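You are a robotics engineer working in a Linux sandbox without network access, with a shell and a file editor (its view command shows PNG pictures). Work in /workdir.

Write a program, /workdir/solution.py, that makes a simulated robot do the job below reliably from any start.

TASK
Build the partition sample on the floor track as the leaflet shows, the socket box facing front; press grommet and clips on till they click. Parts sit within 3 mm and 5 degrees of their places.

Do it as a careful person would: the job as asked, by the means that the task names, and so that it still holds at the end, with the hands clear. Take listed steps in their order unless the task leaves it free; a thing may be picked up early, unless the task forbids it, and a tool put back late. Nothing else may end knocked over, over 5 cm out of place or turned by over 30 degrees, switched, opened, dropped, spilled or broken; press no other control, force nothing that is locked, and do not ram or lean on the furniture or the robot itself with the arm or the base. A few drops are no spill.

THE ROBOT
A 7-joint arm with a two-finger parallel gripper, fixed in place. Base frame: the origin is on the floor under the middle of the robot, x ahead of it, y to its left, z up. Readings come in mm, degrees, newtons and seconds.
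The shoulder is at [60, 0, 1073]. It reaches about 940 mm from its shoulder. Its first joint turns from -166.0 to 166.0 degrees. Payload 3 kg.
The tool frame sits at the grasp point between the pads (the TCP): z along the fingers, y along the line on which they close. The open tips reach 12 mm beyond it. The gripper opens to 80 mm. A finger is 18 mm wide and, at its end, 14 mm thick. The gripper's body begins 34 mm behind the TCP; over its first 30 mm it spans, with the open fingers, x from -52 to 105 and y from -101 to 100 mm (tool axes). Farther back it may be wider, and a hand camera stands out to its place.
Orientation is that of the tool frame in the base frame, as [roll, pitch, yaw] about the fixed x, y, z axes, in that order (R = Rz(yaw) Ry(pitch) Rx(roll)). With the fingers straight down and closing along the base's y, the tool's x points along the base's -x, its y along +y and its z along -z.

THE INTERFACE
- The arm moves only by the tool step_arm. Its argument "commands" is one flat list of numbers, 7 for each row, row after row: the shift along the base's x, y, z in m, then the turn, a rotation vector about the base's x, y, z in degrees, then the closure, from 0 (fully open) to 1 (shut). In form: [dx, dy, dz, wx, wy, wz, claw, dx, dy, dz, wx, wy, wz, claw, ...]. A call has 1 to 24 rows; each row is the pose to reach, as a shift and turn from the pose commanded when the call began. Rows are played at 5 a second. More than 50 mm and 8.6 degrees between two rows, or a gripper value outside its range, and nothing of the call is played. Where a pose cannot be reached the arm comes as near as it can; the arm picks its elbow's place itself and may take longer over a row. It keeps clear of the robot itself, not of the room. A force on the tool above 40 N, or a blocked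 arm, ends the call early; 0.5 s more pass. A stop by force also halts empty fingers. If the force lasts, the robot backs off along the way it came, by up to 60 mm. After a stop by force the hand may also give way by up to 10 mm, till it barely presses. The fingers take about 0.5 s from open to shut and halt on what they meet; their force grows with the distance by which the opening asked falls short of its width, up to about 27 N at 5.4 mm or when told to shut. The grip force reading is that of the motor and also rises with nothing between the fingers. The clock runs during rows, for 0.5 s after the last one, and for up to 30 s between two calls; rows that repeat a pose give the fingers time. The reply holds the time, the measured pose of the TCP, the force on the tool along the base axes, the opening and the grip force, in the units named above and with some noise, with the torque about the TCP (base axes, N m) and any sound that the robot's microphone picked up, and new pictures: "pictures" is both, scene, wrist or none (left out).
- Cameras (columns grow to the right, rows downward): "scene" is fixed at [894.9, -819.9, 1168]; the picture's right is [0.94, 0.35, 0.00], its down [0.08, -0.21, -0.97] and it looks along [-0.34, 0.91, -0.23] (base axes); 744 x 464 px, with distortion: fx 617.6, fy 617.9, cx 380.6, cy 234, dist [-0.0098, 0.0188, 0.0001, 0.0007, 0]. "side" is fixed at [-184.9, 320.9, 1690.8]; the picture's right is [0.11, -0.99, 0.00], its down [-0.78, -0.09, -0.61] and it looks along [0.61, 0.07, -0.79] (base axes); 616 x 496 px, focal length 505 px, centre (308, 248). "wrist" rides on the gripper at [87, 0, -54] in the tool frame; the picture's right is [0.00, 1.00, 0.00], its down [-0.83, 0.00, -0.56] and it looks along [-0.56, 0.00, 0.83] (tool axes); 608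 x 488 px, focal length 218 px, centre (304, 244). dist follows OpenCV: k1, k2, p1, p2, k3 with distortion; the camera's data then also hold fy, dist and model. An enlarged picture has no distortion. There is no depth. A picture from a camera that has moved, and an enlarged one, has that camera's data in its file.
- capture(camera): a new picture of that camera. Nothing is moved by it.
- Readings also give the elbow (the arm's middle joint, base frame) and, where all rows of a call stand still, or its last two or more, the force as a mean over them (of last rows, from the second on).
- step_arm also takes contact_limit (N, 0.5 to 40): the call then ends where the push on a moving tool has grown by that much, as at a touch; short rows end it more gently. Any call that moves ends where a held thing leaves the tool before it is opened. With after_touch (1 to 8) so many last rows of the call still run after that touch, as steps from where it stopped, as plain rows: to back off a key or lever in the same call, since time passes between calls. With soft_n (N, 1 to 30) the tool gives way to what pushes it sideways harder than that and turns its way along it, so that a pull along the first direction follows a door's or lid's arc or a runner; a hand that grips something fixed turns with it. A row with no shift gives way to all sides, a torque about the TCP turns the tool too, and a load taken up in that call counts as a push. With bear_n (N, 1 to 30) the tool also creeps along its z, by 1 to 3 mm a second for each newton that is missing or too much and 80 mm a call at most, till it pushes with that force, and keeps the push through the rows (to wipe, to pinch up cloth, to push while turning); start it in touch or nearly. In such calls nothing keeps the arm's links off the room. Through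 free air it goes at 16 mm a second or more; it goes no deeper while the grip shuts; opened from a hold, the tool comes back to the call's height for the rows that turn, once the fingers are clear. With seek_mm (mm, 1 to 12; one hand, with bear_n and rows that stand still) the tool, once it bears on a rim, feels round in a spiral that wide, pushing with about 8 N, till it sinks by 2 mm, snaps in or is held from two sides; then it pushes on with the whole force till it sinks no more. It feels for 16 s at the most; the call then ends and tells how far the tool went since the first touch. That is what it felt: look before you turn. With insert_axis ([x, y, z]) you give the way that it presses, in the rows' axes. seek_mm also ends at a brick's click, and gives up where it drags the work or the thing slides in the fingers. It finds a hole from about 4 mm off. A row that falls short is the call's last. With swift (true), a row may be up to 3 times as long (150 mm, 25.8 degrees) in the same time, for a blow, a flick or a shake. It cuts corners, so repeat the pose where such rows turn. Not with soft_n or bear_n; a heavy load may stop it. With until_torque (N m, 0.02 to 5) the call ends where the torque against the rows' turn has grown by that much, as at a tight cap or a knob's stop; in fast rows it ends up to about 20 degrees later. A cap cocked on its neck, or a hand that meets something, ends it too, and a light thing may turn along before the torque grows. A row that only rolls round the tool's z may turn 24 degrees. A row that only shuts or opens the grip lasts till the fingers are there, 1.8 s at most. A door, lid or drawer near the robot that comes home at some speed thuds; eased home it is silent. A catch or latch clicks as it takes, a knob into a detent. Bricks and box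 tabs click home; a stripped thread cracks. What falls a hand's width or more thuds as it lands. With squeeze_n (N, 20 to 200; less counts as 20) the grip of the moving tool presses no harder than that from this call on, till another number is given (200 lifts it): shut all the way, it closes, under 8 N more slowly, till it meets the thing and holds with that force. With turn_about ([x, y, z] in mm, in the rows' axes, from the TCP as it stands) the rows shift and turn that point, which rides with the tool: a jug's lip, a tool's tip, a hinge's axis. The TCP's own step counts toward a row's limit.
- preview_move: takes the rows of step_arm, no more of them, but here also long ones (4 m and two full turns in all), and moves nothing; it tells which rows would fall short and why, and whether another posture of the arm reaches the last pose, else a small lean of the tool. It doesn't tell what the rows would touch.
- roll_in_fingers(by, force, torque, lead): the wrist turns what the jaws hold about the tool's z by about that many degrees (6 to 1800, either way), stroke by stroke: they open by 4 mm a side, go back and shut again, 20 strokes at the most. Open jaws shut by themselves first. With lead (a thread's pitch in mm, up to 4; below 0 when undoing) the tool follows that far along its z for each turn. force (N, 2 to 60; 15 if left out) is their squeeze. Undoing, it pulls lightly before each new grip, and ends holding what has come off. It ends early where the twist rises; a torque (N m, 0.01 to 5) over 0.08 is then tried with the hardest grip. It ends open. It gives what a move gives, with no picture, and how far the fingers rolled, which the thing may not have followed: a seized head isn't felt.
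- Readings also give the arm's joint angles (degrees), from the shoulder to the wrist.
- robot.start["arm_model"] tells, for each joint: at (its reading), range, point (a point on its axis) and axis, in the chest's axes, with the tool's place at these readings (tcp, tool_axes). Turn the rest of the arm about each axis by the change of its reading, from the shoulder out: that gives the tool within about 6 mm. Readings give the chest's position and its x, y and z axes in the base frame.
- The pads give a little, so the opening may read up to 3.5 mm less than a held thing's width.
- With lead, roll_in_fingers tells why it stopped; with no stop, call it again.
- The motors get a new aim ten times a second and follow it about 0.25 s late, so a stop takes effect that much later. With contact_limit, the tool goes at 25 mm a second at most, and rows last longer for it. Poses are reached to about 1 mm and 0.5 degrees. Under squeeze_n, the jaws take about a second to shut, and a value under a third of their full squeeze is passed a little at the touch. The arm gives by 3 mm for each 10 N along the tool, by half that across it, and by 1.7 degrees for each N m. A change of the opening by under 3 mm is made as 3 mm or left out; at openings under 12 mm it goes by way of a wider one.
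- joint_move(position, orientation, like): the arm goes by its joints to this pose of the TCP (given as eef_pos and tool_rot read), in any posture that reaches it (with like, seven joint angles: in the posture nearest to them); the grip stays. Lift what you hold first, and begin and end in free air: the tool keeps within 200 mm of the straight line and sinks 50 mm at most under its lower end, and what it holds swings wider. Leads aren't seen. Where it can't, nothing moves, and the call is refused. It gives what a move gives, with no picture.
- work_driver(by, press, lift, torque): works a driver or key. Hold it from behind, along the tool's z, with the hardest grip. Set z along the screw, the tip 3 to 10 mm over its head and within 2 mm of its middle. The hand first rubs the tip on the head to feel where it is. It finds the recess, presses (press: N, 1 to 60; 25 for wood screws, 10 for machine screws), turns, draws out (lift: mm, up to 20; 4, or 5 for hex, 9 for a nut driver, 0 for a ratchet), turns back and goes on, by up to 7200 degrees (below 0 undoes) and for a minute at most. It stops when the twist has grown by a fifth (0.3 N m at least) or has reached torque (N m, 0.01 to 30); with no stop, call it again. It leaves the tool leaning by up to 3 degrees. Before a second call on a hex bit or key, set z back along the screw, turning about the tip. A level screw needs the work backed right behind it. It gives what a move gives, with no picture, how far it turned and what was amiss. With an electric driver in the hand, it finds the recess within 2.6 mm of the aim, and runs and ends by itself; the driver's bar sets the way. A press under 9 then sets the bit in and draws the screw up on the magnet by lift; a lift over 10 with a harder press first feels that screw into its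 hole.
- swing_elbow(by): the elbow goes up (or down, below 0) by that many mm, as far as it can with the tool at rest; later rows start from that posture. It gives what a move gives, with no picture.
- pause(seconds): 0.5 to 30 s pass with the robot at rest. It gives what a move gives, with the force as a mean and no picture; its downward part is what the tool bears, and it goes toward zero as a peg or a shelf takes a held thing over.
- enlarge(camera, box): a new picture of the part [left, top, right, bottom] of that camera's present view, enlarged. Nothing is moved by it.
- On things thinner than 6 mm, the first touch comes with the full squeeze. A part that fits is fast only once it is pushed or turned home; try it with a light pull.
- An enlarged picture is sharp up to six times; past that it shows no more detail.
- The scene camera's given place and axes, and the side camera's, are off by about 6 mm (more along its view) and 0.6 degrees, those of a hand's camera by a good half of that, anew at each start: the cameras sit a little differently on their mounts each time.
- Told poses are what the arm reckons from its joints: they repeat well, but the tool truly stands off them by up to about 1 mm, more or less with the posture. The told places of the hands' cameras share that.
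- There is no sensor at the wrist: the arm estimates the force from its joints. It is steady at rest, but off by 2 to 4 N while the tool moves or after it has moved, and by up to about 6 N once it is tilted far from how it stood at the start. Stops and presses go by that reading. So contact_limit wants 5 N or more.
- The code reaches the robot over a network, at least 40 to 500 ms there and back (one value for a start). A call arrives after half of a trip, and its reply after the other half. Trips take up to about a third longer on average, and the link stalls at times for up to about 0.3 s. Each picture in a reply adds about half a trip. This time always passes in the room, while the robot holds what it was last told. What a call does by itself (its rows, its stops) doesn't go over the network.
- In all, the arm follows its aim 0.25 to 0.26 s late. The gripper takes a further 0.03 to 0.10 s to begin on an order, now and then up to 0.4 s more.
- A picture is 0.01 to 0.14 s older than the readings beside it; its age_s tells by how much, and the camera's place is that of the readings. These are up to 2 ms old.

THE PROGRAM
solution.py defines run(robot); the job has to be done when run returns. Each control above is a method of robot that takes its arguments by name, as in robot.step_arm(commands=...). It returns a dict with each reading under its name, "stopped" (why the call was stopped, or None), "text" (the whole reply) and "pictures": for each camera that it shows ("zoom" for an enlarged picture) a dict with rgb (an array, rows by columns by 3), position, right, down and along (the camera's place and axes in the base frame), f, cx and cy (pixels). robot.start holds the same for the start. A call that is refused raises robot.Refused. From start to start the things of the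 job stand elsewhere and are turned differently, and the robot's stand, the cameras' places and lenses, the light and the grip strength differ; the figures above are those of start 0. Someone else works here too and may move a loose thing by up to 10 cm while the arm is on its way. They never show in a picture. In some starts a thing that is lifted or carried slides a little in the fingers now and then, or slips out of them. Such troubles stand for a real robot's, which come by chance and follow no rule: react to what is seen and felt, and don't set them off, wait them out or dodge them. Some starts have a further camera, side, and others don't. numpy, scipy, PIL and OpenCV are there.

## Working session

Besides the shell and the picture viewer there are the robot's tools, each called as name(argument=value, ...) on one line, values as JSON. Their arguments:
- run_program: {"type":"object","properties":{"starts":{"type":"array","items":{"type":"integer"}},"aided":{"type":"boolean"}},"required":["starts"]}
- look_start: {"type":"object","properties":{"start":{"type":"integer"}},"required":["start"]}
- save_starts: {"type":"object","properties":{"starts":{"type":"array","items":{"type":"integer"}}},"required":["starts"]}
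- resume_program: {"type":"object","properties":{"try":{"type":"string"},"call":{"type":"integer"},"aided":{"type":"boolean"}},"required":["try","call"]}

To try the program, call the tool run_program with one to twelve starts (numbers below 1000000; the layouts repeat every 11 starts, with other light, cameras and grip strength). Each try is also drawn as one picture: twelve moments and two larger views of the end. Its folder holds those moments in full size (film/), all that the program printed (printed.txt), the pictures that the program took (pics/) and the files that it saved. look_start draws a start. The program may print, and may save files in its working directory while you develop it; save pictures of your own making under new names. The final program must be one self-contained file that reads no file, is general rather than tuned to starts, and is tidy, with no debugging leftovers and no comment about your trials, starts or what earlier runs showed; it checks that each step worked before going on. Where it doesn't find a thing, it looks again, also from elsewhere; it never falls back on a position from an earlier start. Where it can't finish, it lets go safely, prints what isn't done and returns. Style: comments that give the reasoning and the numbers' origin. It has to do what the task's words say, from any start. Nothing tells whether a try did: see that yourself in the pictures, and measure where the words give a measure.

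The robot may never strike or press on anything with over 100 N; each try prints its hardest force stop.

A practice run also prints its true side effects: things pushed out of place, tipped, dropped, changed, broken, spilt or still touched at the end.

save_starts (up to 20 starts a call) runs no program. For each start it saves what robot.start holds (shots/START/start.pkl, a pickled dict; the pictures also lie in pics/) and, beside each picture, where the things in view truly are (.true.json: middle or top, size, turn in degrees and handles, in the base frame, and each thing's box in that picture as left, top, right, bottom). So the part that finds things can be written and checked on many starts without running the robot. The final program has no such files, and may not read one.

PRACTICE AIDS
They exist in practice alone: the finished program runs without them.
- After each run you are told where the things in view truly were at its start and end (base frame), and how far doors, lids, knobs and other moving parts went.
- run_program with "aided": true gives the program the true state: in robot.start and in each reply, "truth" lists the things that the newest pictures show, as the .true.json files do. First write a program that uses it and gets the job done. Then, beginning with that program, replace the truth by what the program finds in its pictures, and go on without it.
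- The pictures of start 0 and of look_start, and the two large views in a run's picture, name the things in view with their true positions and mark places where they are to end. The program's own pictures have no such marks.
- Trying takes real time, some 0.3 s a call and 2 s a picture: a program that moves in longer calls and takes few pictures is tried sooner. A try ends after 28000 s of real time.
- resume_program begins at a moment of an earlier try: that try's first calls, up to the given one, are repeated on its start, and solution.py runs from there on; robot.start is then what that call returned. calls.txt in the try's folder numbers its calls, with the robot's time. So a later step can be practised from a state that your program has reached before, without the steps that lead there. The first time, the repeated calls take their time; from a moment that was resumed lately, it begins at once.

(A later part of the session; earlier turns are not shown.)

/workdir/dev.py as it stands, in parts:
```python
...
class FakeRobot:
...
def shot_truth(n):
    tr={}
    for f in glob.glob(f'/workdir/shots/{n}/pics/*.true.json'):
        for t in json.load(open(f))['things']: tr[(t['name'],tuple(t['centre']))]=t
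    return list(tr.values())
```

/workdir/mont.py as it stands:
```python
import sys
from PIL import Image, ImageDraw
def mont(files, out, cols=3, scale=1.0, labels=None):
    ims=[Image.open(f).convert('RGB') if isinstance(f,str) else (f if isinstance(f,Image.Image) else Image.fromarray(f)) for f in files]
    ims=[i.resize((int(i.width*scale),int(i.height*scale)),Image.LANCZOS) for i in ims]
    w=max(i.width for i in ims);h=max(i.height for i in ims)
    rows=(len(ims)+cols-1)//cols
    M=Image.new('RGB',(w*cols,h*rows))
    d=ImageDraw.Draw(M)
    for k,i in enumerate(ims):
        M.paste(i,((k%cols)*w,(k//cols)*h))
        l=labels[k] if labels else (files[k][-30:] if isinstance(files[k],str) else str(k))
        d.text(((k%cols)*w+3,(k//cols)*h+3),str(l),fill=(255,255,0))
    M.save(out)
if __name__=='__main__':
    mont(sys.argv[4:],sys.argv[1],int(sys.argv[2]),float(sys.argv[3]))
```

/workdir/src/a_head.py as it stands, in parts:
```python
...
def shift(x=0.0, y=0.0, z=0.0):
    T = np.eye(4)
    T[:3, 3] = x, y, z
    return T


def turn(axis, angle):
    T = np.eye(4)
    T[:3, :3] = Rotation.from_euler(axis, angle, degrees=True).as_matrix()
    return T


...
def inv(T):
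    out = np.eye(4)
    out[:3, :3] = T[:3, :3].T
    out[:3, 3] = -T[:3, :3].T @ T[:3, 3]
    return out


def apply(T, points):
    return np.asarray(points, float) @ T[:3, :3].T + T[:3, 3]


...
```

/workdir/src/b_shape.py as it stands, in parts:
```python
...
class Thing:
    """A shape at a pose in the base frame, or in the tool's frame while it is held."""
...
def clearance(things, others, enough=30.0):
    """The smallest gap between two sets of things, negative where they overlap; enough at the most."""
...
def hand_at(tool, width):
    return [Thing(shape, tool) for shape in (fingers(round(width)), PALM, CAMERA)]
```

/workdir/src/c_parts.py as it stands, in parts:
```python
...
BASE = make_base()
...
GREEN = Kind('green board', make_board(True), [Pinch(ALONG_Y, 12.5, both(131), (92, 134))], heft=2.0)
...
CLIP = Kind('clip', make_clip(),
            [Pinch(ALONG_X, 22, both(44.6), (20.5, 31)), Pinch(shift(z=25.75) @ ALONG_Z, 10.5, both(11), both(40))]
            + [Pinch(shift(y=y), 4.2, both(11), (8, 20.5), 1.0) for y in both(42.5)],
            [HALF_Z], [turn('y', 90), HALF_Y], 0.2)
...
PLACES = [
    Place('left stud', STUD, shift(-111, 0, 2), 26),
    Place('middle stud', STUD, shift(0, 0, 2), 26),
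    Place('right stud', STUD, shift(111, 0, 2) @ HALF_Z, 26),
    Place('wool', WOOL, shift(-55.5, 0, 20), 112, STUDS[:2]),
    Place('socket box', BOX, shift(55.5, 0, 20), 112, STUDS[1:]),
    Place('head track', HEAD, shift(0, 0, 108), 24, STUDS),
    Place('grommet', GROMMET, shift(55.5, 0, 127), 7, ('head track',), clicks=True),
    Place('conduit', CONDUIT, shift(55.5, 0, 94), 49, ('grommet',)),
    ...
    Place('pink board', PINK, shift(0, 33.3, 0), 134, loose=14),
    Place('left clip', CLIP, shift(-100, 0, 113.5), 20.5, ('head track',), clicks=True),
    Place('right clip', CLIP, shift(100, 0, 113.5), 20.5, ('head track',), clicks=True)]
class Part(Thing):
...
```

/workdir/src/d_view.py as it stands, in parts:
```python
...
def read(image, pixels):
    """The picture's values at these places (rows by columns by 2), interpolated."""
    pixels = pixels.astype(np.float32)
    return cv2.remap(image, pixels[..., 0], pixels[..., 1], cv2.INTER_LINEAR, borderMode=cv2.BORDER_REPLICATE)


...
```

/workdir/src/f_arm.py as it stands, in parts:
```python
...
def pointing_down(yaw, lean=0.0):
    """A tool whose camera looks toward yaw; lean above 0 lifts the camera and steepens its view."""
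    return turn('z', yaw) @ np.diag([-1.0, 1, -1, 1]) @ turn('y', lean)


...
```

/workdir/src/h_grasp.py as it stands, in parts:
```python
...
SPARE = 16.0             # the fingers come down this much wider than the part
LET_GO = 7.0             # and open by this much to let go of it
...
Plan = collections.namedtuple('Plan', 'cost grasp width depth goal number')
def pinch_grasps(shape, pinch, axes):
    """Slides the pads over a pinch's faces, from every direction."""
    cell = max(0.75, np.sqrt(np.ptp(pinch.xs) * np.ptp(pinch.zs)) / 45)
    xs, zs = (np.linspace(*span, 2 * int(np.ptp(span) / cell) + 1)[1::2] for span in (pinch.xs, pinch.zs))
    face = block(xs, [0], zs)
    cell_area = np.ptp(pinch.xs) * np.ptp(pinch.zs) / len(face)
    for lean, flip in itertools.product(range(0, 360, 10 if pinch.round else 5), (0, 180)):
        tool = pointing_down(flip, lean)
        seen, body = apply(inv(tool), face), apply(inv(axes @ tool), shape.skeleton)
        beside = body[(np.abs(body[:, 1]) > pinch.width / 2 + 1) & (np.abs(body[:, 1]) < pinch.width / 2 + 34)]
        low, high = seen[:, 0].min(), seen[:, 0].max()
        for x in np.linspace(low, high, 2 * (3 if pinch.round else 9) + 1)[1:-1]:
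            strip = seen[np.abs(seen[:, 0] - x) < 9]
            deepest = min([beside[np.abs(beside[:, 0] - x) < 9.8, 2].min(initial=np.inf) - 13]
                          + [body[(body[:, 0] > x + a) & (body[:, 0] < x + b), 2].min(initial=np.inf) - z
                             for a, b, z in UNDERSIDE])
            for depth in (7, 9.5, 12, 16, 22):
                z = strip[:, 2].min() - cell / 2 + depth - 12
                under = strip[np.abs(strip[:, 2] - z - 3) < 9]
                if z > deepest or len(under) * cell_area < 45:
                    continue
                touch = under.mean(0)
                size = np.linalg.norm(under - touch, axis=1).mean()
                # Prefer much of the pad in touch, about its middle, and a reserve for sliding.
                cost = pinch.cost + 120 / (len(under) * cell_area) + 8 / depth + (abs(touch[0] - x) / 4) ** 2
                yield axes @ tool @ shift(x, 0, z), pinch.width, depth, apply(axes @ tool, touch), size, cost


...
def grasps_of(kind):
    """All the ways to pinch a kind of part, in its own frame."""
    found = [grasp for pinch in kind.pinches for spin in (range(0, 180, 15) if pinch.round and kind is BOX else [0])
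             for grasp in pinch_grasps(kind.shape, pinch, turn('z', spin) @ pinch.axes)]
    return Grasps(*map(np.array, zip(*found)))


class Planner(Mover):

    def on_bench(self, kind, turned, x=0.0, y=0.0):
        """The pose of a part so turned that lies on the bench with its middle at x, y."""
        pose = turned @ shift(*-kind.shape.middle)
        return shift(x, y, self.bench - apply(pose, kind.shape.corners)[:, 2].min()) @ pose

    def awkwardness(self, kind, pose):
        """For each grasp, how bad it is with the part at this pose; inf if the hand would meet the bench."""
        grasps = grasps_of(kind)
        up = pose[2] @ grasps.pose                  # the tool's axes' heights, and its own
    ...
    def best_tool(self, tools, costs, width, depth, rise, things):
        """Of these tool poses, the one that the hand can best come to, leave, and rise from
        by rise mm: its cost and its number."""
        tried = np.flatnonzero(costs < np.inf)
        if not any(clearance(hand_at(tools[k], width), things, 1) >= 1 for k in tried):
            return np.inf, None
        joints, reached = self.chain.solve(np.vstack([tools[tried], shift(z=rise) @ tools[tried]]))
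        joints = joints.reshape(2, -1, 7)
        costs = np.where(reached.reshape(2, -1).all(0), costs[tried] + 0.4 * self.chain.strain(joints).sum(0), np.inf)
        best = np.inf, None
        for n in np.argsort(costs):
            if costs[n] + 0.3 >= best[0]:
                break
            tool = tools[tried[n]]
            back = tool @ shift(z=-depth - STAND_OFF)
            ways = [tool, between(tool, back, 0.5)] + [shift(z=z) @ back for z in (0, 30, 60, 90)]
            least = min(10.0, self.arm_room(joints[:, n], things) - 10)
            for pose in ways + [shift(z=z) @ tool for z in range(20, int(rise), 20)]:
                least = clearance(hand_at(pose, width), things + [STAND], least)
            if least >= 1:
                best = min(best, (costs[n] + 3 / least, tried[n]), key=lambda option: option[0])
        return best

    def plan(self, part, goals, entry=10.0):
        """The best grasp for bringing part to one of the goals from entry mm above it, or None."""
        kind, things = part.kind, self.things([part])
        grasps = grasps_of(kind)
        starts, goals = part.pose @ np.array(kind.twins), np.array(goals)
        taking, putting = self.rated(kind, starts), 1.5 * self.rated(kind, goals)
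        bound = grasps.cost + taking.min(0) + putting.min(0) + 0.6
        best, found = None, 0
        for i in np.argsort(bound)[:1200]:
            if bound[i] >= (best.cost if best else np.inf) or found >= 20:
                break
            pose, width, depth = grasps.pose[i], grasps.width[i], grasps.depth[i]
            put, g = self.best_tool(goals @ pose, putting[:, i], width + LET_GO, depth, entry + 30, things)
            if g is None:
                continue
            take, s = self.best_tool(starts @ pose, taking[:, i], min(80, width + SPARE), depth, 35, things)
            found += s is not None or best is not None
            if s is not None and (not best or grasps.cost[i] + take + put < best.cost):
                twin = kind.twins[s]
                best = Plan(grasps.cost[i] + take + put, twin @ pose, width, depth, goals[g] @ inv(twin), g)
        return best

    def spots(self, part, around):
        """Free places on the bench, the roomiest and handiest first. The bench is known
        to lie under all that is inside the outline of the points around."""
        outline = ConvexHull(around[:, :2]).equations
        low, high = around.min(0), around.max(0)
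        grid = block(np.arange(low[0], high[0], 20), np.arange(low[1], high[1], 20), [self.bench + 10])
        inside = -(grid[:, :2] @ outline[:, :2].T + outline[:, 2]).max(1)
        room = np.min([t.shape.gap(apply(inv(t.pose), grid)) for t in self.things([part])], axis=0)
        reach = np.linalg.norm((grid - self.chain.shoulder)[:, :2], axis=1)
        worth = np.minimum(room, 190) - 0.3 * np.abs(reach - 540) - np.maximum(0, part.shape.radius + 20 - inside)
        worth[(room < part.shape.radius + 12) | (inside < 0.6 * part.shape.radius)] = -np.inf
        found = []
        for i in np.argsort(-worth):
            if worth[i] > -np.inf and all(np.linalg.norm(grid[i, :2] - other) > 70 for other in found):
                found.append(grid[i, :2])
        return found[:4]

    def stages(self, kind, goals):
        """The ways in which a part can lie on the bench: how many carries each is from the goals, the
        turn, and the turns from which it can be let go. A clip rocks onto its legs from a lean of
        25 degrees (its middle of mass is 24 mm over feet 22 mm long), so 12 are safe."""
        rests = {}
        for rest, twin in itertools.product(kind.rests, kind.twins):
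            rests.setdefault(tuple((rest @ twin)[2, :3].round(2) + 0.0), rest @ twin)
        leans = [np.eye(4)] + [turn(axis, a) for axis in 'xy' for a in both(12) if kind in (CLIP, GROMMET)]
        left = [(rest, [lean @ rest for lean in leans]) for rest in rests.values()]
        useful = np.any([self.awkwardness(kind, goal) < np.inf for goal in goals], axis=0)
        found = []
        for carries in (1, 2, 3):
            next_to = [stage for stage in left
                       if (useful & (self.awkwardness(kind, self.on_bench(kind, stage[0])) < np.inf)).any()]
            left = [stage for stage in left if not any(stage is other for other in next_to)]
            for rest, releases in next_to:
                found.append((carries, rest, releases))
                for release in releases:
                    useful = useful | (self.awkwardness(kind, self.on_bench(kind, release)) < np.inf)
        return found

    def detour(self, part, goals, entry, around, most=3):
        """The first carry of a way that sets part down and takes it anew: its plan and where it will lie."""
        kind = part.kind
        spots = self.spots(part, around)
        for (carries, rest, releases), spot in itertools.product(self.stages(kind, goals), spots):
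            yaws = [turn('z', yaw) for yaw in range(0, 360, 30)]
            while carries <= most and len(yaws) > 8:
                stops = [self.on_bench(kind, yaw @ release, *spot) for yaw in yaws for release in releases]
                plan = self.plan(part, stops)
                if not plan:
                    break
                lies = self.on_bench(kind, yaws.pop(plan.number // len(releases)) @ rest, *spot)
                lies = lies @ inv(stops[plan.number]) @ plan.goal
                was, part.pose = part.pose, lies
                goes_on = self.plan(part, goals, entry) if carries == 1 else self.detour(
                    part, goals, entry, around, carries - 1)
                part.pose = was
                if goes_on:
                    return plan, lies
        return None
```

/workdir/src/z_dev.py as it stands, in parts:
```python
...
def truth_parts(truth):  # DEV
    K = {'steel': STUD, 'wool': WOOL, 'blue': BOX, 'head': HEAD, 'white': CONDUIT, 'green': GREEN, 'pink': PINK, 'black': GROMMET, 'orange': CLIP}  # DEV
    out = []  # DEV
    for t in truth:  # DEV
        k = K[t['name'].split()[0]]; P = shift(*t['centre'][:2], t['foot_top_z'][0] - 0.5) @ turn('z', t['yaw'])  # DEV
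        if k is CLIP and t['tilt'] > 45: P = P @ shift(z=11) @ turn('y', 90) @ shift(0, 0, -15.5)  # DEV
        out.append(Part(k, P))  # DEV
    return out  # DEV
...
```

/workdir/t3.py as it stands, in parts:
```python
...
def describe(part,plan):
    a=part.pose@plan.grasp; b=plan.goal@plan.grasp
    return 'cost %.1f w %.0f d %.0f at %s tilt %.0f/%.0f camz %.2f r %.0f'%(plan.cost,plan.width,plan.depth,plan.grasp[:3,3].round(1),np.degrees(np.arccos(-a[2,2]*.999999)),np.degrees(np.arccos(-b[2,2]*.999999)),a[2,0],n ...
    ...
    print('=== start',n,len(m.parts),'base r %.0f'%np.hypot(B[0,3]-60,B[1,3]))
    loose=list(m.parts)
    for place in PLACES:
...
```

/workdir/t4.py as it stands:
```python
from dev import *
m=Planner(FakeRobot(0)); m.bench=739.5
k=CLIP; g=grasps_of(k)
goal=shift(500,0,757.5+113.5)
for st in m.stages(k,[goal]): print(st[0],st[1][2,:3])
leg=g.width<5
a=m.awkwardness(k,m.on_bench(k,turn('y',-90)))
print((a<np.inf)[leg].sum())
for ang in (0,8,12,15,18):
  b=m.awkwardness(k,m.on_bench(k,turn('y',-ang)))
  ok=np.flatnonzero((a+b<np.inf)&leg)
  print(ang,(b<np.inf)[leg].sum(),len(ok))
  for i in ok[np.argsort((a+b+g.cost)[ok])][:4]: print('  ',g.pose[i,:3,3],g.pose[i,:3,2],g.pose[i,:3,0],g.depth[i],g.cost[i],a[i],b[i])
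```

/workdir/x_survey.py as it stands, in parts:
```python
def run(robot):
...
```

```bash
cd /workdir; sed -i 's/4.2, both(11), (8, 20.5), 1.0)/4.2, both(11), (3, 20.5), 1.0)/' src/c_parts.py; sed -i 's/(3 if pinch.round else 9) + 1/(3 if pinch.round else 13) + 1/' src/h_grasp.py; python3 t4.py; timeout 500 python3 -u t3.py 0 1 2 2>&1 | tail -n +10
```

```text
1 [0. 0. 1.]
1 [-1.  0.  0.]
1 [1. 0. 0.]
2 [-0.  0. -1.]
2602
0 112 0
8 118 2
   [ 17.84 -42.5   13.3 ] [-0.82  0.   -0.57] [-0.57  0.    0.82] 9.5 4.68616398335277 2.9651362761306688 4.404526045801662
   [17.84 42.5  13.3 ] [-0.82  0.   -0.57] [-0.57  0.    0.82] 9.5 4.68616398335277 2.9651362761306688 4.404526045801662
12 146 20
   [ 15.12 -42.5   11.56] [-0.87  0.   -0.5 ] [-0.5   0.    0.87] 12.0 3.410975633143115 1.8351108929807447 4.581817587579495
   [15.12 42.5  11.56] [-0.87  0.   -0.5 ] [-0.5   0.    0.87] 12.0 3.410975633143115 1.8351108929807447 4.581817587579495
   [17.28 42.5  12.81] [-0.87  0.   -0.5 ] [-0.5   0.    0.87] 9.5 4.106419632594167 1.874360607306967 4.205760354478655
   [ 17.28 -42.5   12.81] [-0.87  0.   -0.5 ] [-0.5   0.    0.87] 9.5 4.106419632594167 1.874360607306967 4.205760354478655
15 174 42
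   [ 15.12 -42.5   11.56] [-0.87  0.   -0.5 ] [-0.5   0.    0.87] 12.0 3.410975633143115 1.8351108929807447 3.8714129220529876
   [15.12 42.5  11.56] [-0.87  0.   -0.5 ] [-0.5   0.    0.87] 12.0 3.410975633143115 1.8351108929807447 3.8714129220529876
   [15.27 42.5  10.53] [-0.87  0.   -0.5 ] [-0.5   0.    0.87] 12.0 3.6588123815799474 1.854830285404051 4.128907593056137
   [ 15.27 -42.5   10.53] [-0.87  0.   -0.5 ] [-0.5   0.    0.87] 12.0 3.6588123815799474 1.854830285404051 4.128907593056137
18 200 64
   [ 15.12 -42.5   11.56] [-0.87  0.   -0.5 ] [-0.5   0.    0.87] 12.0 3.410975633143115 1.8351108929807447 3.2222128125767835
   [15.12 42.5  11.56] [-0.87  0.   -0.5 ] [-0.5   0.    0.87] 12.0 3.410975633143115 1.8351108929807447 3.2222128125767835
   [14.54 42.5  10.33] [-0.91  0.   -0.42] [-0.42  0.    0.91] 12.0 3.3240747048749633 1.3946884378875684 4.1957653528687855
   [ 14.54 -42.5   10.33] [-0.91  0.   -0.42] [-0.42  0.    0.91] 12.0 3.3240747048749633 1.3946884378875684 4.1957653528687855
=== start 0 12 base r 540
left stud    cost 1.4 w 48 d 22 at [  0.   0. 120.] tilt 0/0 camz -0.00 r 528 0.7s
middle stud  cost 1.4 w 48 d 22 at [  0.   0. 120.] tilt 0/0 camz 0.00 r 765 0.5s
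right stud   cost 1.4 w 48 d 22 at [  0.   0. 120.] tilt 0/0 camz 0.00 r 777 0.2s
wool         cost 1.3 w 46 d 22 at [ 0.  0. 95.] tilt 0/0 camz 0.00 r 778 0.3s
socket box   cost 2.4 w 47 d 10 at [ 0.   0.  76.5] tilt 0/0 camz 0.00 r 642 1.1s
head track   cost 2.1 w 53 d 22 at [ 0. -0. 16.] tilt 0/0 camz 0.00 r 427 1.0s
grommet      cost 4.7 w 35 d 7 at [ 0. -0. 21.] tilt 0/0 camz 0.00 r 453 3.0s
conduit      cost 1.6 w 20 d 22 at [-0. -0. 80.] tilt 0/0 camz 0.00 r 565 0.2s
green board  cost 2.5 w 12 d 10 at [  0.   -0.  136.5] tilt 0/0 camz 0.00 r 658 0.4s
pink board   cost 2.5 w 12 d 10 at [  0.   -0.  136.5] tilt 0/0 camz 0.00 r 712 0.4s
   detour    cost 14.0 w 4 d 12 at [-15.1  42.5  11.6] tilt 30/48 camz -0.50 r 387 [296.  99. -18.] 3.5s
left clip    cost 4.8 w 22 d 10 at [-0.  -0.  33.5] tilt 0/0 camz -0.00 r 685 5.1s
```

```bash
cd /workdir; cat > t4.py <<'EOF'
from dev import *
m=Planner(FakeRobot(0)); m.bench=739.5
B=shift(450,370,757.5)@turn('z',-45)
m.fixtures=[Thing(BASE,B)]
m.parts=[Part(p.kind,B@p.pose) for p in PLACES[:-1]]
c=Part(CLIP,m.on_bench(CLIP,np.eye(4),600,0)); m.parts.append(c)
goals=[B@PLACES[-1].pose@t for t in CLIP.twins]
import cProfile
cProfile.run('p=m.plan(c,goals,20.5)',sort='tottime')
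print(p)
for y in (0,20,33,36):
  for z in (33.5,36):
    tool=goals[0]@shift(0,y,z)@pointing_down(90)
    print(y,z,[(t.kind.name,round(clearance(hand_at(tool,29),[t],5),1)) for t in m.parts[:-1] if clearance(hand_at(tool,29),[t],5)<5])
EOF
timeout 200 python3 t4.py | (head -16; tail -14)
```

```text
         4655975 function calls (4655967 primitive calls) in 5.278 seconds

   Ordered by: internal time

   ncalls  tottime  percall  cumtime  percall filename:lineno(function)
    34072    1.316    0.000    2.508    0.000 h_grasp.py:15(pinch_grasps)
   332193    0.772    0.000    0.772    0.000 {method 'reduce' of 'numpy.ufunc' objects}
   128872    0.394    0.000    0.413    0.000 a_head.py:47(apply)
     2664    0.363    0.000    1.404    0.001 b_shape.py:123(clearance)
     1860    0.265    0.000    0.865    0.000 f_arm.py:39(forward)
    69302    0.159    0.000    0.368    0.000 _linalg.py:2623(norm)
    14826    0.155    0.000    0.525    0.000 numeric.py:1556(cross)
    68136    0.134    0.000    0.426    0.000 _methods.py:117(_mean)
    89056    0.130    0.000    0.206    0.000 numeric.py:1420(normalize_axis_tuple)
    93566    0.123    0.000    0.170    0.000 _twodim_base_impl.py:176(eye)
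     7248    0.111    0.000    0.229    0.000 b_shape.py:104(gap)
       [-1.  ,  0.  , -0.09, 35.09],
       [ 0.09,  0.  , -1.  , 34.24],
       [ 0.  ,  0.  ,  0.  ,  1.  ]]), width=np.float64(22.0), depth=np.float64(9.5), goal=array([[  0.71,   0.71,   0.  , 520.71],
       [ -0.71,   0.71,   0.  , 299.29],
       [  0.  ,   0.  ,   1.  , 871.  ],
       [  0.  ,   0.  ,   0.  ,   1.  ]]), number=np.int64(0))
0 33.5 [('stud', np.float64(3.0)), ('head track', np.float64(1.0)), ('grommet', np.float64(-1.5)), ('conduit', np.float64(-4.9))]
0 36 [('head track', np.float64(3.5)), ('grommet', np.float64(-1.5)), ('conduit', np.float64(-4.9))]
20 33.5 [('stud', np.float64(3.0)), ('head track', np.float64(1.0)), ('grommet', np.float64(1.7)), ('conduit', np.float64(-3.0)), ('pink board', np.float64(1.0))]
20 36 [('head track', np.float64(3.5)), ('grommet', np.float64(1.7)), ('conduit', np.float64(-0.5)), ('pink board', np.float64(3.5))]
33 33.5 [('stud', np.float64(3.0)), ('head track', np.float64(1.0)), ('conduit', np.float64(1.5)), ('pink board', np.float64(1.0))]
33 36 [('head track', np.float64(3.5)), ('conduit', np.float64(1.9)), ('pink board', np.float64(3.5))]
36 33.5 [('stud', np.float64(3.0)), ('head track', np.float64(1.0)), ('conduit', np.float64(4.5)), ('pink board', np.float64(1.0))]
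36 36 [('head track', np.float64(3.5)), ('conduit', np.float64(4.9)), ('pink board', np.float64(3.5))]
```

```bash
cd /workdir; sed -i "s/20.5, ('head track',), clicks=True/20.5, ('head track',), 5, True/; s/7, ('head track',), clicks=True/7, ('head track',), 2, True/" src/c_parts.py; (timeout 550 python3 -u t3.py 0 1 2 3 4 > v/p1.txt 2>&1 &  timeout 550 python3 -u t3.py 5 6 7 8 9 10 > v/p2.txt 2>&1; wait); cat v/p1.txt v/p2.txt | grep -v "tilt 0/0.* [0-3]\..s" | grep -v "^[a-z ]* [0-9]* [0-9.]*s$"
```

```text
=== start 0 12 base r 540
   detour    cost 14.0 w 4 d 12 at [-15.1  42.5  11.6] tilt 30/48 camz -0.50 r 387 [296.  99. -18.] 4.3s
left clip    cost 2.5 w 22 d 12 at [ 0.  0. 31.] tilt 0/0 camz -0.00 r 685 6.1s
=== start 5 12 base r 588
right stud   cost 1.5 w 48 d 22 at [  0.3  -0.  120.8] tilt 5/5 camz 0.09 r 794 0.9s
   detour    cost 14.8 w 4 d 10 at [-17.8  42.5  13.3] tilt 35/43 camz -0.57 r 437 [-247.  -99.  -18.] 4.9s
left clip    cost 2.5 w 22 d 12 at [ 0.  0. 31.] tilt 0/0 camz -0.00 r 545 6.7s
   detour    cost 13.8 w 4 d 12 at [-15.1  42.5  11.6] tilt 30/48 camz -0.50 r 645 [-247.  -99.  -18.] 3.9s
right clip   cost 3.2 w 22 d 12 at [ -0. -34.  31.] tilt 0/0 camz -0.00 r 513 5.7s
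Traceback (most recent call last):
  File "/workdir/t3.py", line 9, in <module>
    m.parts=truth_parts(shot_truth(n))
            ~~~~~~~~~~~^^^^^^^^^^^^^^^
  File "/workdir/src/z_dev.py", line 15, in truth_parts
    k = K[t['name'].split()[0]]; P = shift(*t['centre'][:2], t['foot_top_z'][0] - 0.5) @ turn('z', t['yaw'])  # DEV
        ~^^^^^^^^^^^^^^^^^^^^^^
KeyError: 'leaflet'
```

```bash
cd /workdir; grep -l leaflet shots/*/pics/*.true.json; python3 - <<'EOF'
from dev import *
for n in range(20):
    tr=shot_truth(n)
    names=sorted(t['name'] for t in tr)
    odd=[t for t in tr if t['name'].split()[0] not in 'steel wool blue head white green pink black orange']
    print(n,len(tr),odd)
EOF
sed -i 's/^    loose=list(m.parts)/    loose=list(m.parts)\n    import faulthandler; faulthandler.dump_traceback_later(60,exit=True)/' t3.py; timeout 280 python3 -u t3.py 0 2>&1 | tail -12; sed -i '/faulthandler/d' t3.py
```

```text
shots/19/pics/000_scene.true.json
shots/19/pics/000_side.true.json
shots/19/pics/000_wrist.true.json
shots/6/pics/000_scene.true.json
shots/6/pics/000_side.true.json
shots/6/pics/000_wrist.true.json
0 12 []
1 12 []
2 12 []
3 12 []
4 12 []
5 12 []
6 13 [{'name': 'leaflet', 'centre': [670.0, 638.0, 873.0], 'size': [420.0, 193.0, 265.0], 'yaw': -42.0, 'tilt': 0, 'foot_top_z': [740.0, 1005.0], 'box': [471, 150, 643, 324]}]
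7 12 []
8 12 []
9 12 []
10 12 []
11 12 []
12 12 []
13 12 []
14 12 []
15 12 []
16 12 []
17 12 []
18 12 []
19 13 [{'name': 'leaflet', 'centre': [608.0, 733.0, 873.0], 'size': [420.0, 193.0, 265.0], 'yaw': -38.0, 'tilt': 0, 'foot_top_z': [740.0, 1005.0], 'box': [416, 80, 654, 265]}]
green board  cost 2.5 w 12 d 10 at [  0.   -0.  136.5] tilt 0/0 camz 0.00 r 658 0.4s
pink board   cost 2.5 w 12 d 10 at [  0.   -0.  136.5] tilt 0/0 camz 0.00 r 712 0.4s
   detour    cost 14.0 w 4 d 12 at [-15.1  42.5  11.6] tilt 30/48 camz -0.50 r 387 [296.  99. -18.] 3.1s
left clip    cost 2.5 w 22 d 12 at [ 0.  0. 31.] tilt 0/0 camz -0.00 r 685 4.5s
Timeout (0:01:00)!
Thread 0x00007fafc3f27780 (most recent call first):
  File "/workdir/src/f_arm.py", line 45 in forward
  File "/workdir/src/f_arm.py", line 67 in solve
  File "/workdir/src/h_grasp.py", line 85 in best_tool
  File "/workdir/src/h_grasp.py", line 114 in plan
  File "/workdir/src/h_grasp.py", line 170 in detour
  File "/workdir/t3.py", line 30 in <module>
```

```bash
cd /workdir; python3 - <<'EOF'
s=open('src/h_grasp.py').read()
s=s.replace("""        tried = np.flatnonzero(costs < np.inf)
        if not any(clearance(hand_at(tools[k], width), things, 1) >= 1 for k in tried):
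            return np.inf, None
""","""        tried = np.flatnonzero(costs < np.inf)
""")
a=s.index("            put, g = self.best_tool("); b=s.index("        return best\n\n    def spots")
s=s[:a]+"""            sides = ((starts @ pose, taking[:, i], min(80, width + SPARE), depth, 35, things),
                     (goals @ pose, putting[:, i], width + LET_GO, depth, entry + 30, things))
            # Most grasps that fail do so where the hand ends up, which is quickly tested.
            if not all(any(clearance(hand_at(tool, opening), things, 1) >= 1 for tool in tools[costs < np.inf])
                       for tools, costs, opening, *_ in sides):
                continue
            tries += 1
            take, s = self.best_tool(*sides[0])
            put, g = self.best_tool(*sides[1]) if s is not None else (np.inf, None)
            if grasps.cost[i] + take + put < (best.cost if best else np.inf):
                twin = kind.twins[s]
                best = Plan(grasps.cost[i] + take + put, twin @ pose, width, depth, goals[g] @ inv(twin), g)
"""+s[b:]
s=s.replace("best, found = None, 0","best, tries = None, 0").replace("or found >= 20:","or tries >= (40 if best else 200):").replace("np.argsort(bound)[:1200]","np.argsort(bound)[:2000]")
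s=s.replace("""        for (carries, rest, releases), spot in itertools.product(self.stages(kind, goals), spots):
            yaws = [turn('z', yaw) for yaw in range(0, 360, 30)]
            while carries <= most and len(yaws) > 8:
                stops = [self.on_bench(kind, yaw @ release, *spot) for yaw in yaws for release in releases]
                plan = self.plan(part, stops)
                if not plan:
                    break
                lies = self.on_bench(kind, yaws.pop(plan.number // len(releases)) @ rest, *spot)
                lies = lies @ inv(stops[plan.number]) @ plan.goal
""","""        for carries, rest, releases in self.stages(kind, goals):
            places = [(spot, turn('z', yaw)) for spot in spots for yaw in range(0, 360, 30)]
            for _ in range(6 if carries <= most else 0):
                stops = [self.on_bench(kind, yaw @ release, *spot) for spot, yaw in places for release in releases]
                plan = self.plan(part, stops) if stops else None
                if not plan:
                    break
                spot, yaw = places.pop(plan.number // len(releases))
                lies = self.on_bench(kind, yaw @ rest, *spot) @ inv(stops[plan.number]) @ plan.goal
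""")
s=s.replace("return found[:4]","return found[:2]")
open('src/h_grasp.py','w').write(s)
s=open('src/z_dev.py').read()
s=s.replace("    for t in truth:  # DEV\n","    for t in truth:  # DEV\n        if t['name'].split()[0] not in K: continue  # DEV\n")
open('src/z_dev.py','w').write(s)
EOF
(timeout 550 python3 -u t3.py 0 1 2 3 4 > v/p1.txt 2>&1 &  timeout 550 python3 -u t3.py 5 6 7 8 9 10 > v/p2.txt 2>&1; wait); cat v/p1.txt v/p2.txt | grep -v "tilt 0/0.* [0-3]\..s" | grep -v "^[a-z ]* [0-9]* [0-9.]*s$"
```

```text
=== start 0 12 base r 540
   detour    cost 14.0 w 4 d 12 at [-15.1  42.5  11.6] tilt 30/48 camz -0.50 r 387 [296.  99. -18.] 6.4s
left clip    cost 2.3 w 22 d 10 at [-0.  -0.  33.5] tilt 0/0 camz -0.00 r 685 9.7s
right clip NO WAY 629.7319613081652 15.0s
=== start 1 12 base r 563
right stud   cost 2.1 w 48 d 22 at [ -0.3   0.  120.8] tilt 5/5 camz 0.09 r 350 1.1s
   detour    cost 5.5 w 74 d 22 at [ 0.   2.7 67.3] tilt 20/20 camz 0.34 r 859 [-315. -115.  -18.] 4.8s
socket box   cost 2.6 w 47 d 10 at [ 0.   0.  76.5] tilt 0/0 camz 0.00 r 433 6.5s
grommet      cost 5.1 w 35 d 7 at [-0.  -1.8 21.6] tilt 10/10 camz -0.17 r 656 3.6s
left clip NO WAY 791.8503279419721 55.0s
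right clip NO WAY 486.5234899985491 279.0s
=== start 2 12 base r 597
right stud   cost 8.9 w 35 d 16 at [  0.  -23.3 125.8] tilt 25/25 camz 0.42 r 881 0.6s
socket box   cost 3.7 w 47 d 10 at [ 4.3 -0.  78. ] tilt 10/10 camz -0.17 r 778 2.5s
head track   cost 1.8 w 53 d 22 at [ 0.3  0.  16.7] tilt 5/5 camz 0.09 r 452 0.6s
   detour    cost 14.0 w 4 d 12 at [-15.1  42.5  11.6] tilt 30/48 camz -0.50 r 518 [-231.  -85.  -18.] 5.9s
left clip    cost 2.3 w 22 d 10 at [ 0.   0.  33.5] tilt 0/0 camz -0.00 r 606 9.0s
   detour    cost 12.8 w 4 d 12 at [-15.1 -42.5  11.6] tilt 30/48 camz -0.50 r 641 [-231.  -85.  -18.] 6.0s
right clip   cost 3.1 w 22 d 12 at [ -0.  -31.4  31.7] tilt 5/5 camz 0.09 r 577 10.2s
=== start 3 12 base r 595
middle stud  cost 2.9 w 48 d 22 at [ -2.3   0.  122.3] tilt 15/15 camz 0.26 r 850 2.1s
socket box   cost 5.6 w 28 d 10 at [-0.  -1.4 88.4] tilt 10/10 camz -0.17 r 816 1.0s
   detour    cost 13.8 w 4 d 10 at [-17.3  42.5  12.8] tilt 30/48 camz -0.50 r 655 [-343. -140.  -18.] 6.2s
left clip    cost 2.3 w 22 d 10 at [-0.  -0.  33.5] tilt 0/0 camz 0.00 r 624 10.0s
   detour    cost 13.2 w 4 d 12 at [-15.1  42.5  11.6] tilt 30/48 camz -0.50 r 533 [-343. -140.  -18.] 6.5s
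right clip   cost 3.1 w 22 d 12 at [ -0.  -31.4  31.7] tilt 5/5 camz 0.09 r 651 10.3s
=== start 4 12 base r 694
wool         cost 3.7 w 46 d 22 at [-11.7   0.   97.3] tilt 15/15 camz 0.26 r 847 2.8s
green board  cost 3.6 w 12 d 10 at [  2.1  -0.  137.2] tilt 5/5 camz -0.09 r 810 0.6s
pink board   cost 21.8 w 12 d 12 at [ 92.9  -0.  136.5] tilt 20/20 camz -0.34 r 826 0.7s
   detour    cost 13.2 w 4 d 12 at [-15.1  42.5  11.6] tilt 30/48 camz -0.50 r 586 [  69. -158.  -18.] 5.7s
left clip    cost 2.3 w 22 d 10 at [-0.  -0.  33.5] tilt 0/0 camz 0.00 r 530 9.4s
=== start 5 12 base r 588
right stud   cost 1.5 w 48 d 22 at [  0.3  -0.  120.8] tilt 5/5 camz 0.09 r 794 0.9s
   detour    cost 14.8 w 4 d 10 at [-17.8  42.5  13.3] tilt 35/43 camz -0.57 r 437 [-317. -113.  -18.] 5.8s
left clip    cost 2.3 w 22 d 10 at [ 0.   0.  33.5] tilt 0/0 camz -0.00 r 567 9.3s
   detour    cost 13.7 w 4 d 12 at [-15.1  42.5  11.6] tilt 30/48 camz -0.50 r 645 [-317. -113.  -18.] 5.3s
right clip   cost 3.1 w 22 d 12 at [ 0.  31.4 31.7] tilt 5/5 camz 0.09 r 598 8.8s
=== start 6 12 base r 595
right stud   cost 1.5 w 48 d 22 at [  0.3   0.  120.8] tilt 5/5 camz -0.09 r 797 1.7s
wool         cost 2.2 w 46 d 22 at [-12.3   0.   95.8] tilt 5/5 camz 0.09 r 672 2.7s
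   detour    cost 13.1 w 4 d 12 at [-15.1 -42.5  11.6] tilt 30/48 camz -0.50 r 403 [ 236. -133.  -18.] 4.6s
left clip    cost 2.3 w 22 d 10 at [ 0.   0.  33.5] tilt 0/0 camz -0.00 r 477 7.6s
   detour    cost 12.9 w 4 d 12 at [-15.1  42.5  11.6] tilt 30/48 camz -0.50 r 719 [ 151. -133.  -18.] 6.2s
right clip   cost 3.3 w 22 d 12 at [ 0.  31.4 31.7] tilt 5/5 camz -0.09 r 430 10.6s
=== start 7 12 base r 432
right stud   cost 3.8 w 48 d 16 at [-10.5   0.  126.5] tilt 5/5 camz -0.09 r 486 2.0s
head track   cost 5.4 w 53 d 22 at [-3.3  0.  20. ] tilt 25/25 camz 0.42 r 276 3.5s
grommet      cost 4.1 w 35 d 7 at [ 0. -0. 21.] tilt 0/0 camz 0.00 r 523 5.0s
left clip NO WAY 330.75946319913504 205.8s
   detour    cost 13.5 w 4 d 10 at [-17.3 -42.5  12.8] tilt 30/48 camz -0.50 r 536 [-281. -137.  -18.] 6.2s
right clip   cost 3.1 w 22 d 12 at [ 0.  31.4 31.7] tilt 5/5 camz 0.09 r 479 10.2s
=== start 8 12 base r 618
right stud   cost 2.2 w 48 d 22 at [  1.3   0.  121.5] tilt 10/10 camz 0.17 r 830 1.8s
grommet      cost 5.5 w 35 d 7 at [-0.1  0.  21.9] tilt 10/10 camz 0.17 r 751 4.1s
pink board   cost 5.4 w 12 d 10 at [  6.8  -0.  138.3] tilt 15/15 camz -0.26 r 834 0.5s
   detour    cost 12.8 w 4 d 12 at [-15.1 -42.5  11.6] tilt 30/48 camz -0.50 r 589 [-154. -155.  -18.] 5.9s
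left clip    cost 2.3 w 22 d 10 at [ 0.   0.  33.5] tilt 0/0 camz 0.00 r 554 9.6s
   detour    cost 13.4 w 4 d 12 at [-15.1 -42.5  11.6] tilt 30/48 camz -0.50 r 583 [-154. -155.  -18.] 6.7s
right clip   cost 3.1 w 22 d 12 at [ 0.  31.4 31.7] tilt 5/5 camz 0.09 r 574 11.3s
=== start 9 12 base r 556
left stud    cost 1.4 w 48 d 22 at [  0.   0. 120.] tilt 0/0 camz 0.00 r 693 7.6s
middle stud  cost 1.4 w 48 d 22 at [  0.   0. 120.] tilt 0/0 camz 0.00 r 485 7.0s
right stud   cost 3.5 w 48 d 22 at [ -7.5   0.  122.1] tilt 15/15 camz -0.26 r 840 1.6s
head track   cost 2.1 w 53 d 22 at [-0.3  0.  16.7] tilt 5/5 camz 0.09 r 379 1.3s
grommet      cost 8.6 w 35 d 10 at [ 0.7 -0.4 20.6] tilt 20/20 camz 0.34 r 675 3.3s
```

```bash
cd /workdir; python3 - <<'EOF'
s=open('src/h_grasp.py').read()
s=s.replace("""    def plan(self, part, goals, entry=10.0):
        \"\"\"The best grasp for bringing part to one of the goals from entry mm above it, or None.\"\"\"
        kind, things = part.kind, self.things([part])
        grasps = grasps_of(kind)
""","""    def plan(self, part, things, goals, entry=10.0):
        \"\"\"The best grasp for bringing part, among things, to one of the goals from entry mm above it.\"\"\"
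        kind, grasps = part.kind, grasps_of(part.kind)
""")
s=s.replace("def spots(self, part, around):","def spots(self, part, things):")
s=s.replace("""to lie under all that is inside the outline of the points around.\"\"\"
        outline = ConvexHull(around[:, :2]).equations
        low, high = around.min(0), around.max(0)
""","""to lie under all that is inside the outline of what has stood on it.\"\"\"
        outline = ConvexHull(self.trodden[:, :2]).equations
        low, high = self.trodden.min(0), self.trodden.max(0)
""")
s=s.replace("for t in self.things([part])], axis=0)","for t in things], axis=0)")
s=s.replace("""        useful = np.any([self.awkwardness(kind, goal) < np.inf for goal in goals], axis=0)
""","""        useful = np.any([(goal @ grasps_of(kind).pose)[:, 2, 2] < -np.cos(np.radians(35)) for goal in goals], axis=0)
""")
a=s.index("    def detour(")
s=s[:a]+'''    def detour(self, part, things, later, goals, entry, most):
        """The first carry of a way that sets part down, so many times at most, and takes it anew: its
        plan and where the part will lie. later: what will stand around at the last carry."""
        kind = part.kind
        spots = self.spots(part, things + later)
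        for carries, rest, releases in self.stages(kind, goals):
            places = [(spot, turn('z', yaw)) for spot in spots for yaw in range(0, 360, 30)]
            for _ in range(4 if places and carries <= most else 0):
                stops = [self.on_bench(kind, yaw @ release, *spot) for spot, yaw in places for release in releases]
                plan = self.plan(part, things, stops)
                if not plan:
                    break
                spot, yaw = places.pop(plan.number // len(releases))
                there = Part(kind, self.on_bench(kind, yaw @ rest, *spot) @ inv(stops[plan.number]) @ plan.goal)
                if (self.plan(there, later, goals, entry) if carries == 1
                        else self.detour(there, things, later, goals, entry, carries - 1)):
                    return plan, there.pose
        return None


'''
s=s.replace("class Planner(Mover):\n","class Planner(Mover):\n    trodden = np.zeros((0, 3))       # points at which things have stood on the bench\n")
open('src/h_grasp.py','w').write(s)
s=open('t3.py').read()
a=s.index("    around=")
s=s[:a]+'''    m.trodden=np.vstack([apply(t.pose,t.shape.corners) for t in m.things() if t.shape is not GREEN.shape])
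    print('=== start',n,len(m.parts),'base r %.0f'%np.hypot(B[0,3]-60,B[1,3]))
    loose=list(m.parts); checked=[]
    G=lambda place:[B@shift(z=place.loose)@place.pose@tw for tw in place.kind.twins]
    for k,place in enumerate(PLACES):
        for p in loose:
            if p in checked: continue
            t=time.time()
            j=max(i for i,q in enumerate(PLACES) if q.kind is p.kind); q=PLACES[j]
            later=m.fixtures+[Thing(r.kind.shape,B@r.pose) for r in PLACES[:j]]
            if m.plan(p,later,G(q),q.entry): checked.append(p); continue
            for most in (1,3):
                if m.detour(p,later,later,G(q),q.entry,most): checked.append(p); print('   later ok',p.kind.name,most,'%.1fs'%(time.time()-t)); break
                d=m.detour(p,m.things([p]),later,G(q),q.entry,most)
                if d: print('   EARLY',p.kind.name,most,describe(p,d[0]),apply(inv(B),d[1][:3,3]).round(),'%.1fs'%(time.time()-t)); p.pose=d[1]; break
            else: print('   stuck',p.kind.name,'%.1fs'%(time.time()-t))
        t=time.time()
        goals=G(place)
        cands=[p for p in loose if p.kind is place.kind]
        if not cands: print(place.name,'MISSING'); continue
        for it in range(4):
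            plans=[(m.plan(p,m.things([p]),goals,place.entry),p) for p in cands]
            plans=[x for x in plans if x[0]]
            if plans:
                plan,p=min(plans,key=lambda x:x[0].cost)
                print('%-12s'%place.name,describe(p,plan),'%.1fs'%(time.time()-t)); break
            p=cands[0]
            d=m.detour(p,m.things([p]),m.things([p]),goals,place.entry,3)
            if not d: print(place.name,'NO WAY',np.hypot(p.pose[0,3]-60,p.pose[1,3]),'%.1fs'%(time.time()-t)); break
            print('   detour   ',describe(p,d[0]),apply(inv(B),d[1][:3,3]).round(),'%.1fs'%(time.time()-t)); p.pose=d[1]
        p.pose=B@place.pose; loose.remove(p)
'''
open('t3.py','w').write(s)
EOF
(timeout 1500 python3 -u t3.py 0 1 2 3 4 > v/p1.txt 2>&1 &  timeout 1500 python3 -u t3.py 7 9 10 5 6 8 > v/p2.txt 2>&1 &) ; sleep 240; cat v/p1.txt v/p2.txt | grep -v "tilt 0/0.* [0-9]\..s" | grep -v "^[a-z ]* [0-9]* [0-9.]*s$"
```

```text
=== start 0 12 base r 540
   stuck clip 69.9s
   stuck clip 69.6s
   stuck clip 67.7s
=== start 7 12 base r 432
right stud   cost 3.8 w 48 d 16 at [-10.5   0.  126.5] tilt 5/5 camz -0.09 r 486 2.3s
head track   cost 5.4 w 53 d 22 at [-3.3  0.  20. ] tilt 25/25 camz 0.42 r 276 3.5s
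   detour    cost 2.4 w 10 d 16 at [-7.8 -6.9 25.8] tilt 5/5 camz 0.09 r 343 [-296. -136.   -7.] 11.1s
   detour    cost 14.1 w 4 d 12 at [-15.1  42.5  11.6] tilt 30/48 camz -0.50 r 444 [276.  91. -18.] 17.1s
left clip    cost 2.3 w 22 d 10 at [ 0.   0.  33.5] tilt 0/0 camz -0.00 r 540 20.7s
   detour    cost 13.5 w 4 d 10 at [-17.3 -42.5  12.8] tilt 30/48 camz -0.50 r 536 [-304. -149.  -18.] 6.9s
right clip   cost 3.1 w 22 d 12 at [ 0.  31.4 31.7] tilt 5/5 camz 0.09 r 489 10.7s
=== start 9 12 base r 556
right stud   cost 3.5 w 48 d 22 at [ -7.5   0.  122.1] tilt 15/15 camz -0.26 r 840 1.6s
head track   cost 2.1 w 53 d 22 at [-0.3  0.  16.7] tilt 5/5 camz 0.09 r 379 1.1s
grommet      cost 8.6 w 35 d 10 at [ 0.7 -0.4 20.6] tilt 20/20 camz 0.34 r 675 3.3s
   detour    cost 2.5 w 10 d 16 at [ -9.3 -15.5  25.8] tilt 15/3 camz -0.26 r 525 [272. 105.  -7.] 9.9s
   detour    cost 12.9 w 4 d 12 at [-15.1  42.5  11.6] tilt 30/48 camz -0.50 r 697 [287. 101. -18.] 15.0s
left clip    cost 2.3 w 22 d 10 at [-0.  -0.  33.5] tilt 0/0 camz 0.00 r 654 18.0s
   detour    cost 14.2 w 4 d 12 at [-15.1  42.5  11.6] tilt 30/48 camz -0.50 r 427 [287. 101. -18.] 5.5s
right clip   cost 3.1 w 22 d 12 at [ -0.  -31.4  31.7] tilt 5/5 camz 0.09 r 682 9.3s
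=== start 10 12 base r 618
grommet      cost 7.8 w 35 d 7 at [-4.5  2.6 21. ] tilt 10/10 camz 0.17 r 745 2.9s
pink board   cost 5.4 w 12 d 10 at [  6.8  -0.  138.3] tilt 15/15 camz -0.26 r 834 0.4s
   detour    cost 1.7 w 10 d 16 at [-7.  -6.1 25.8] tilt 0/0 camz -0.00 r 444 [ -98. -143.   -7.] 13.6s
```

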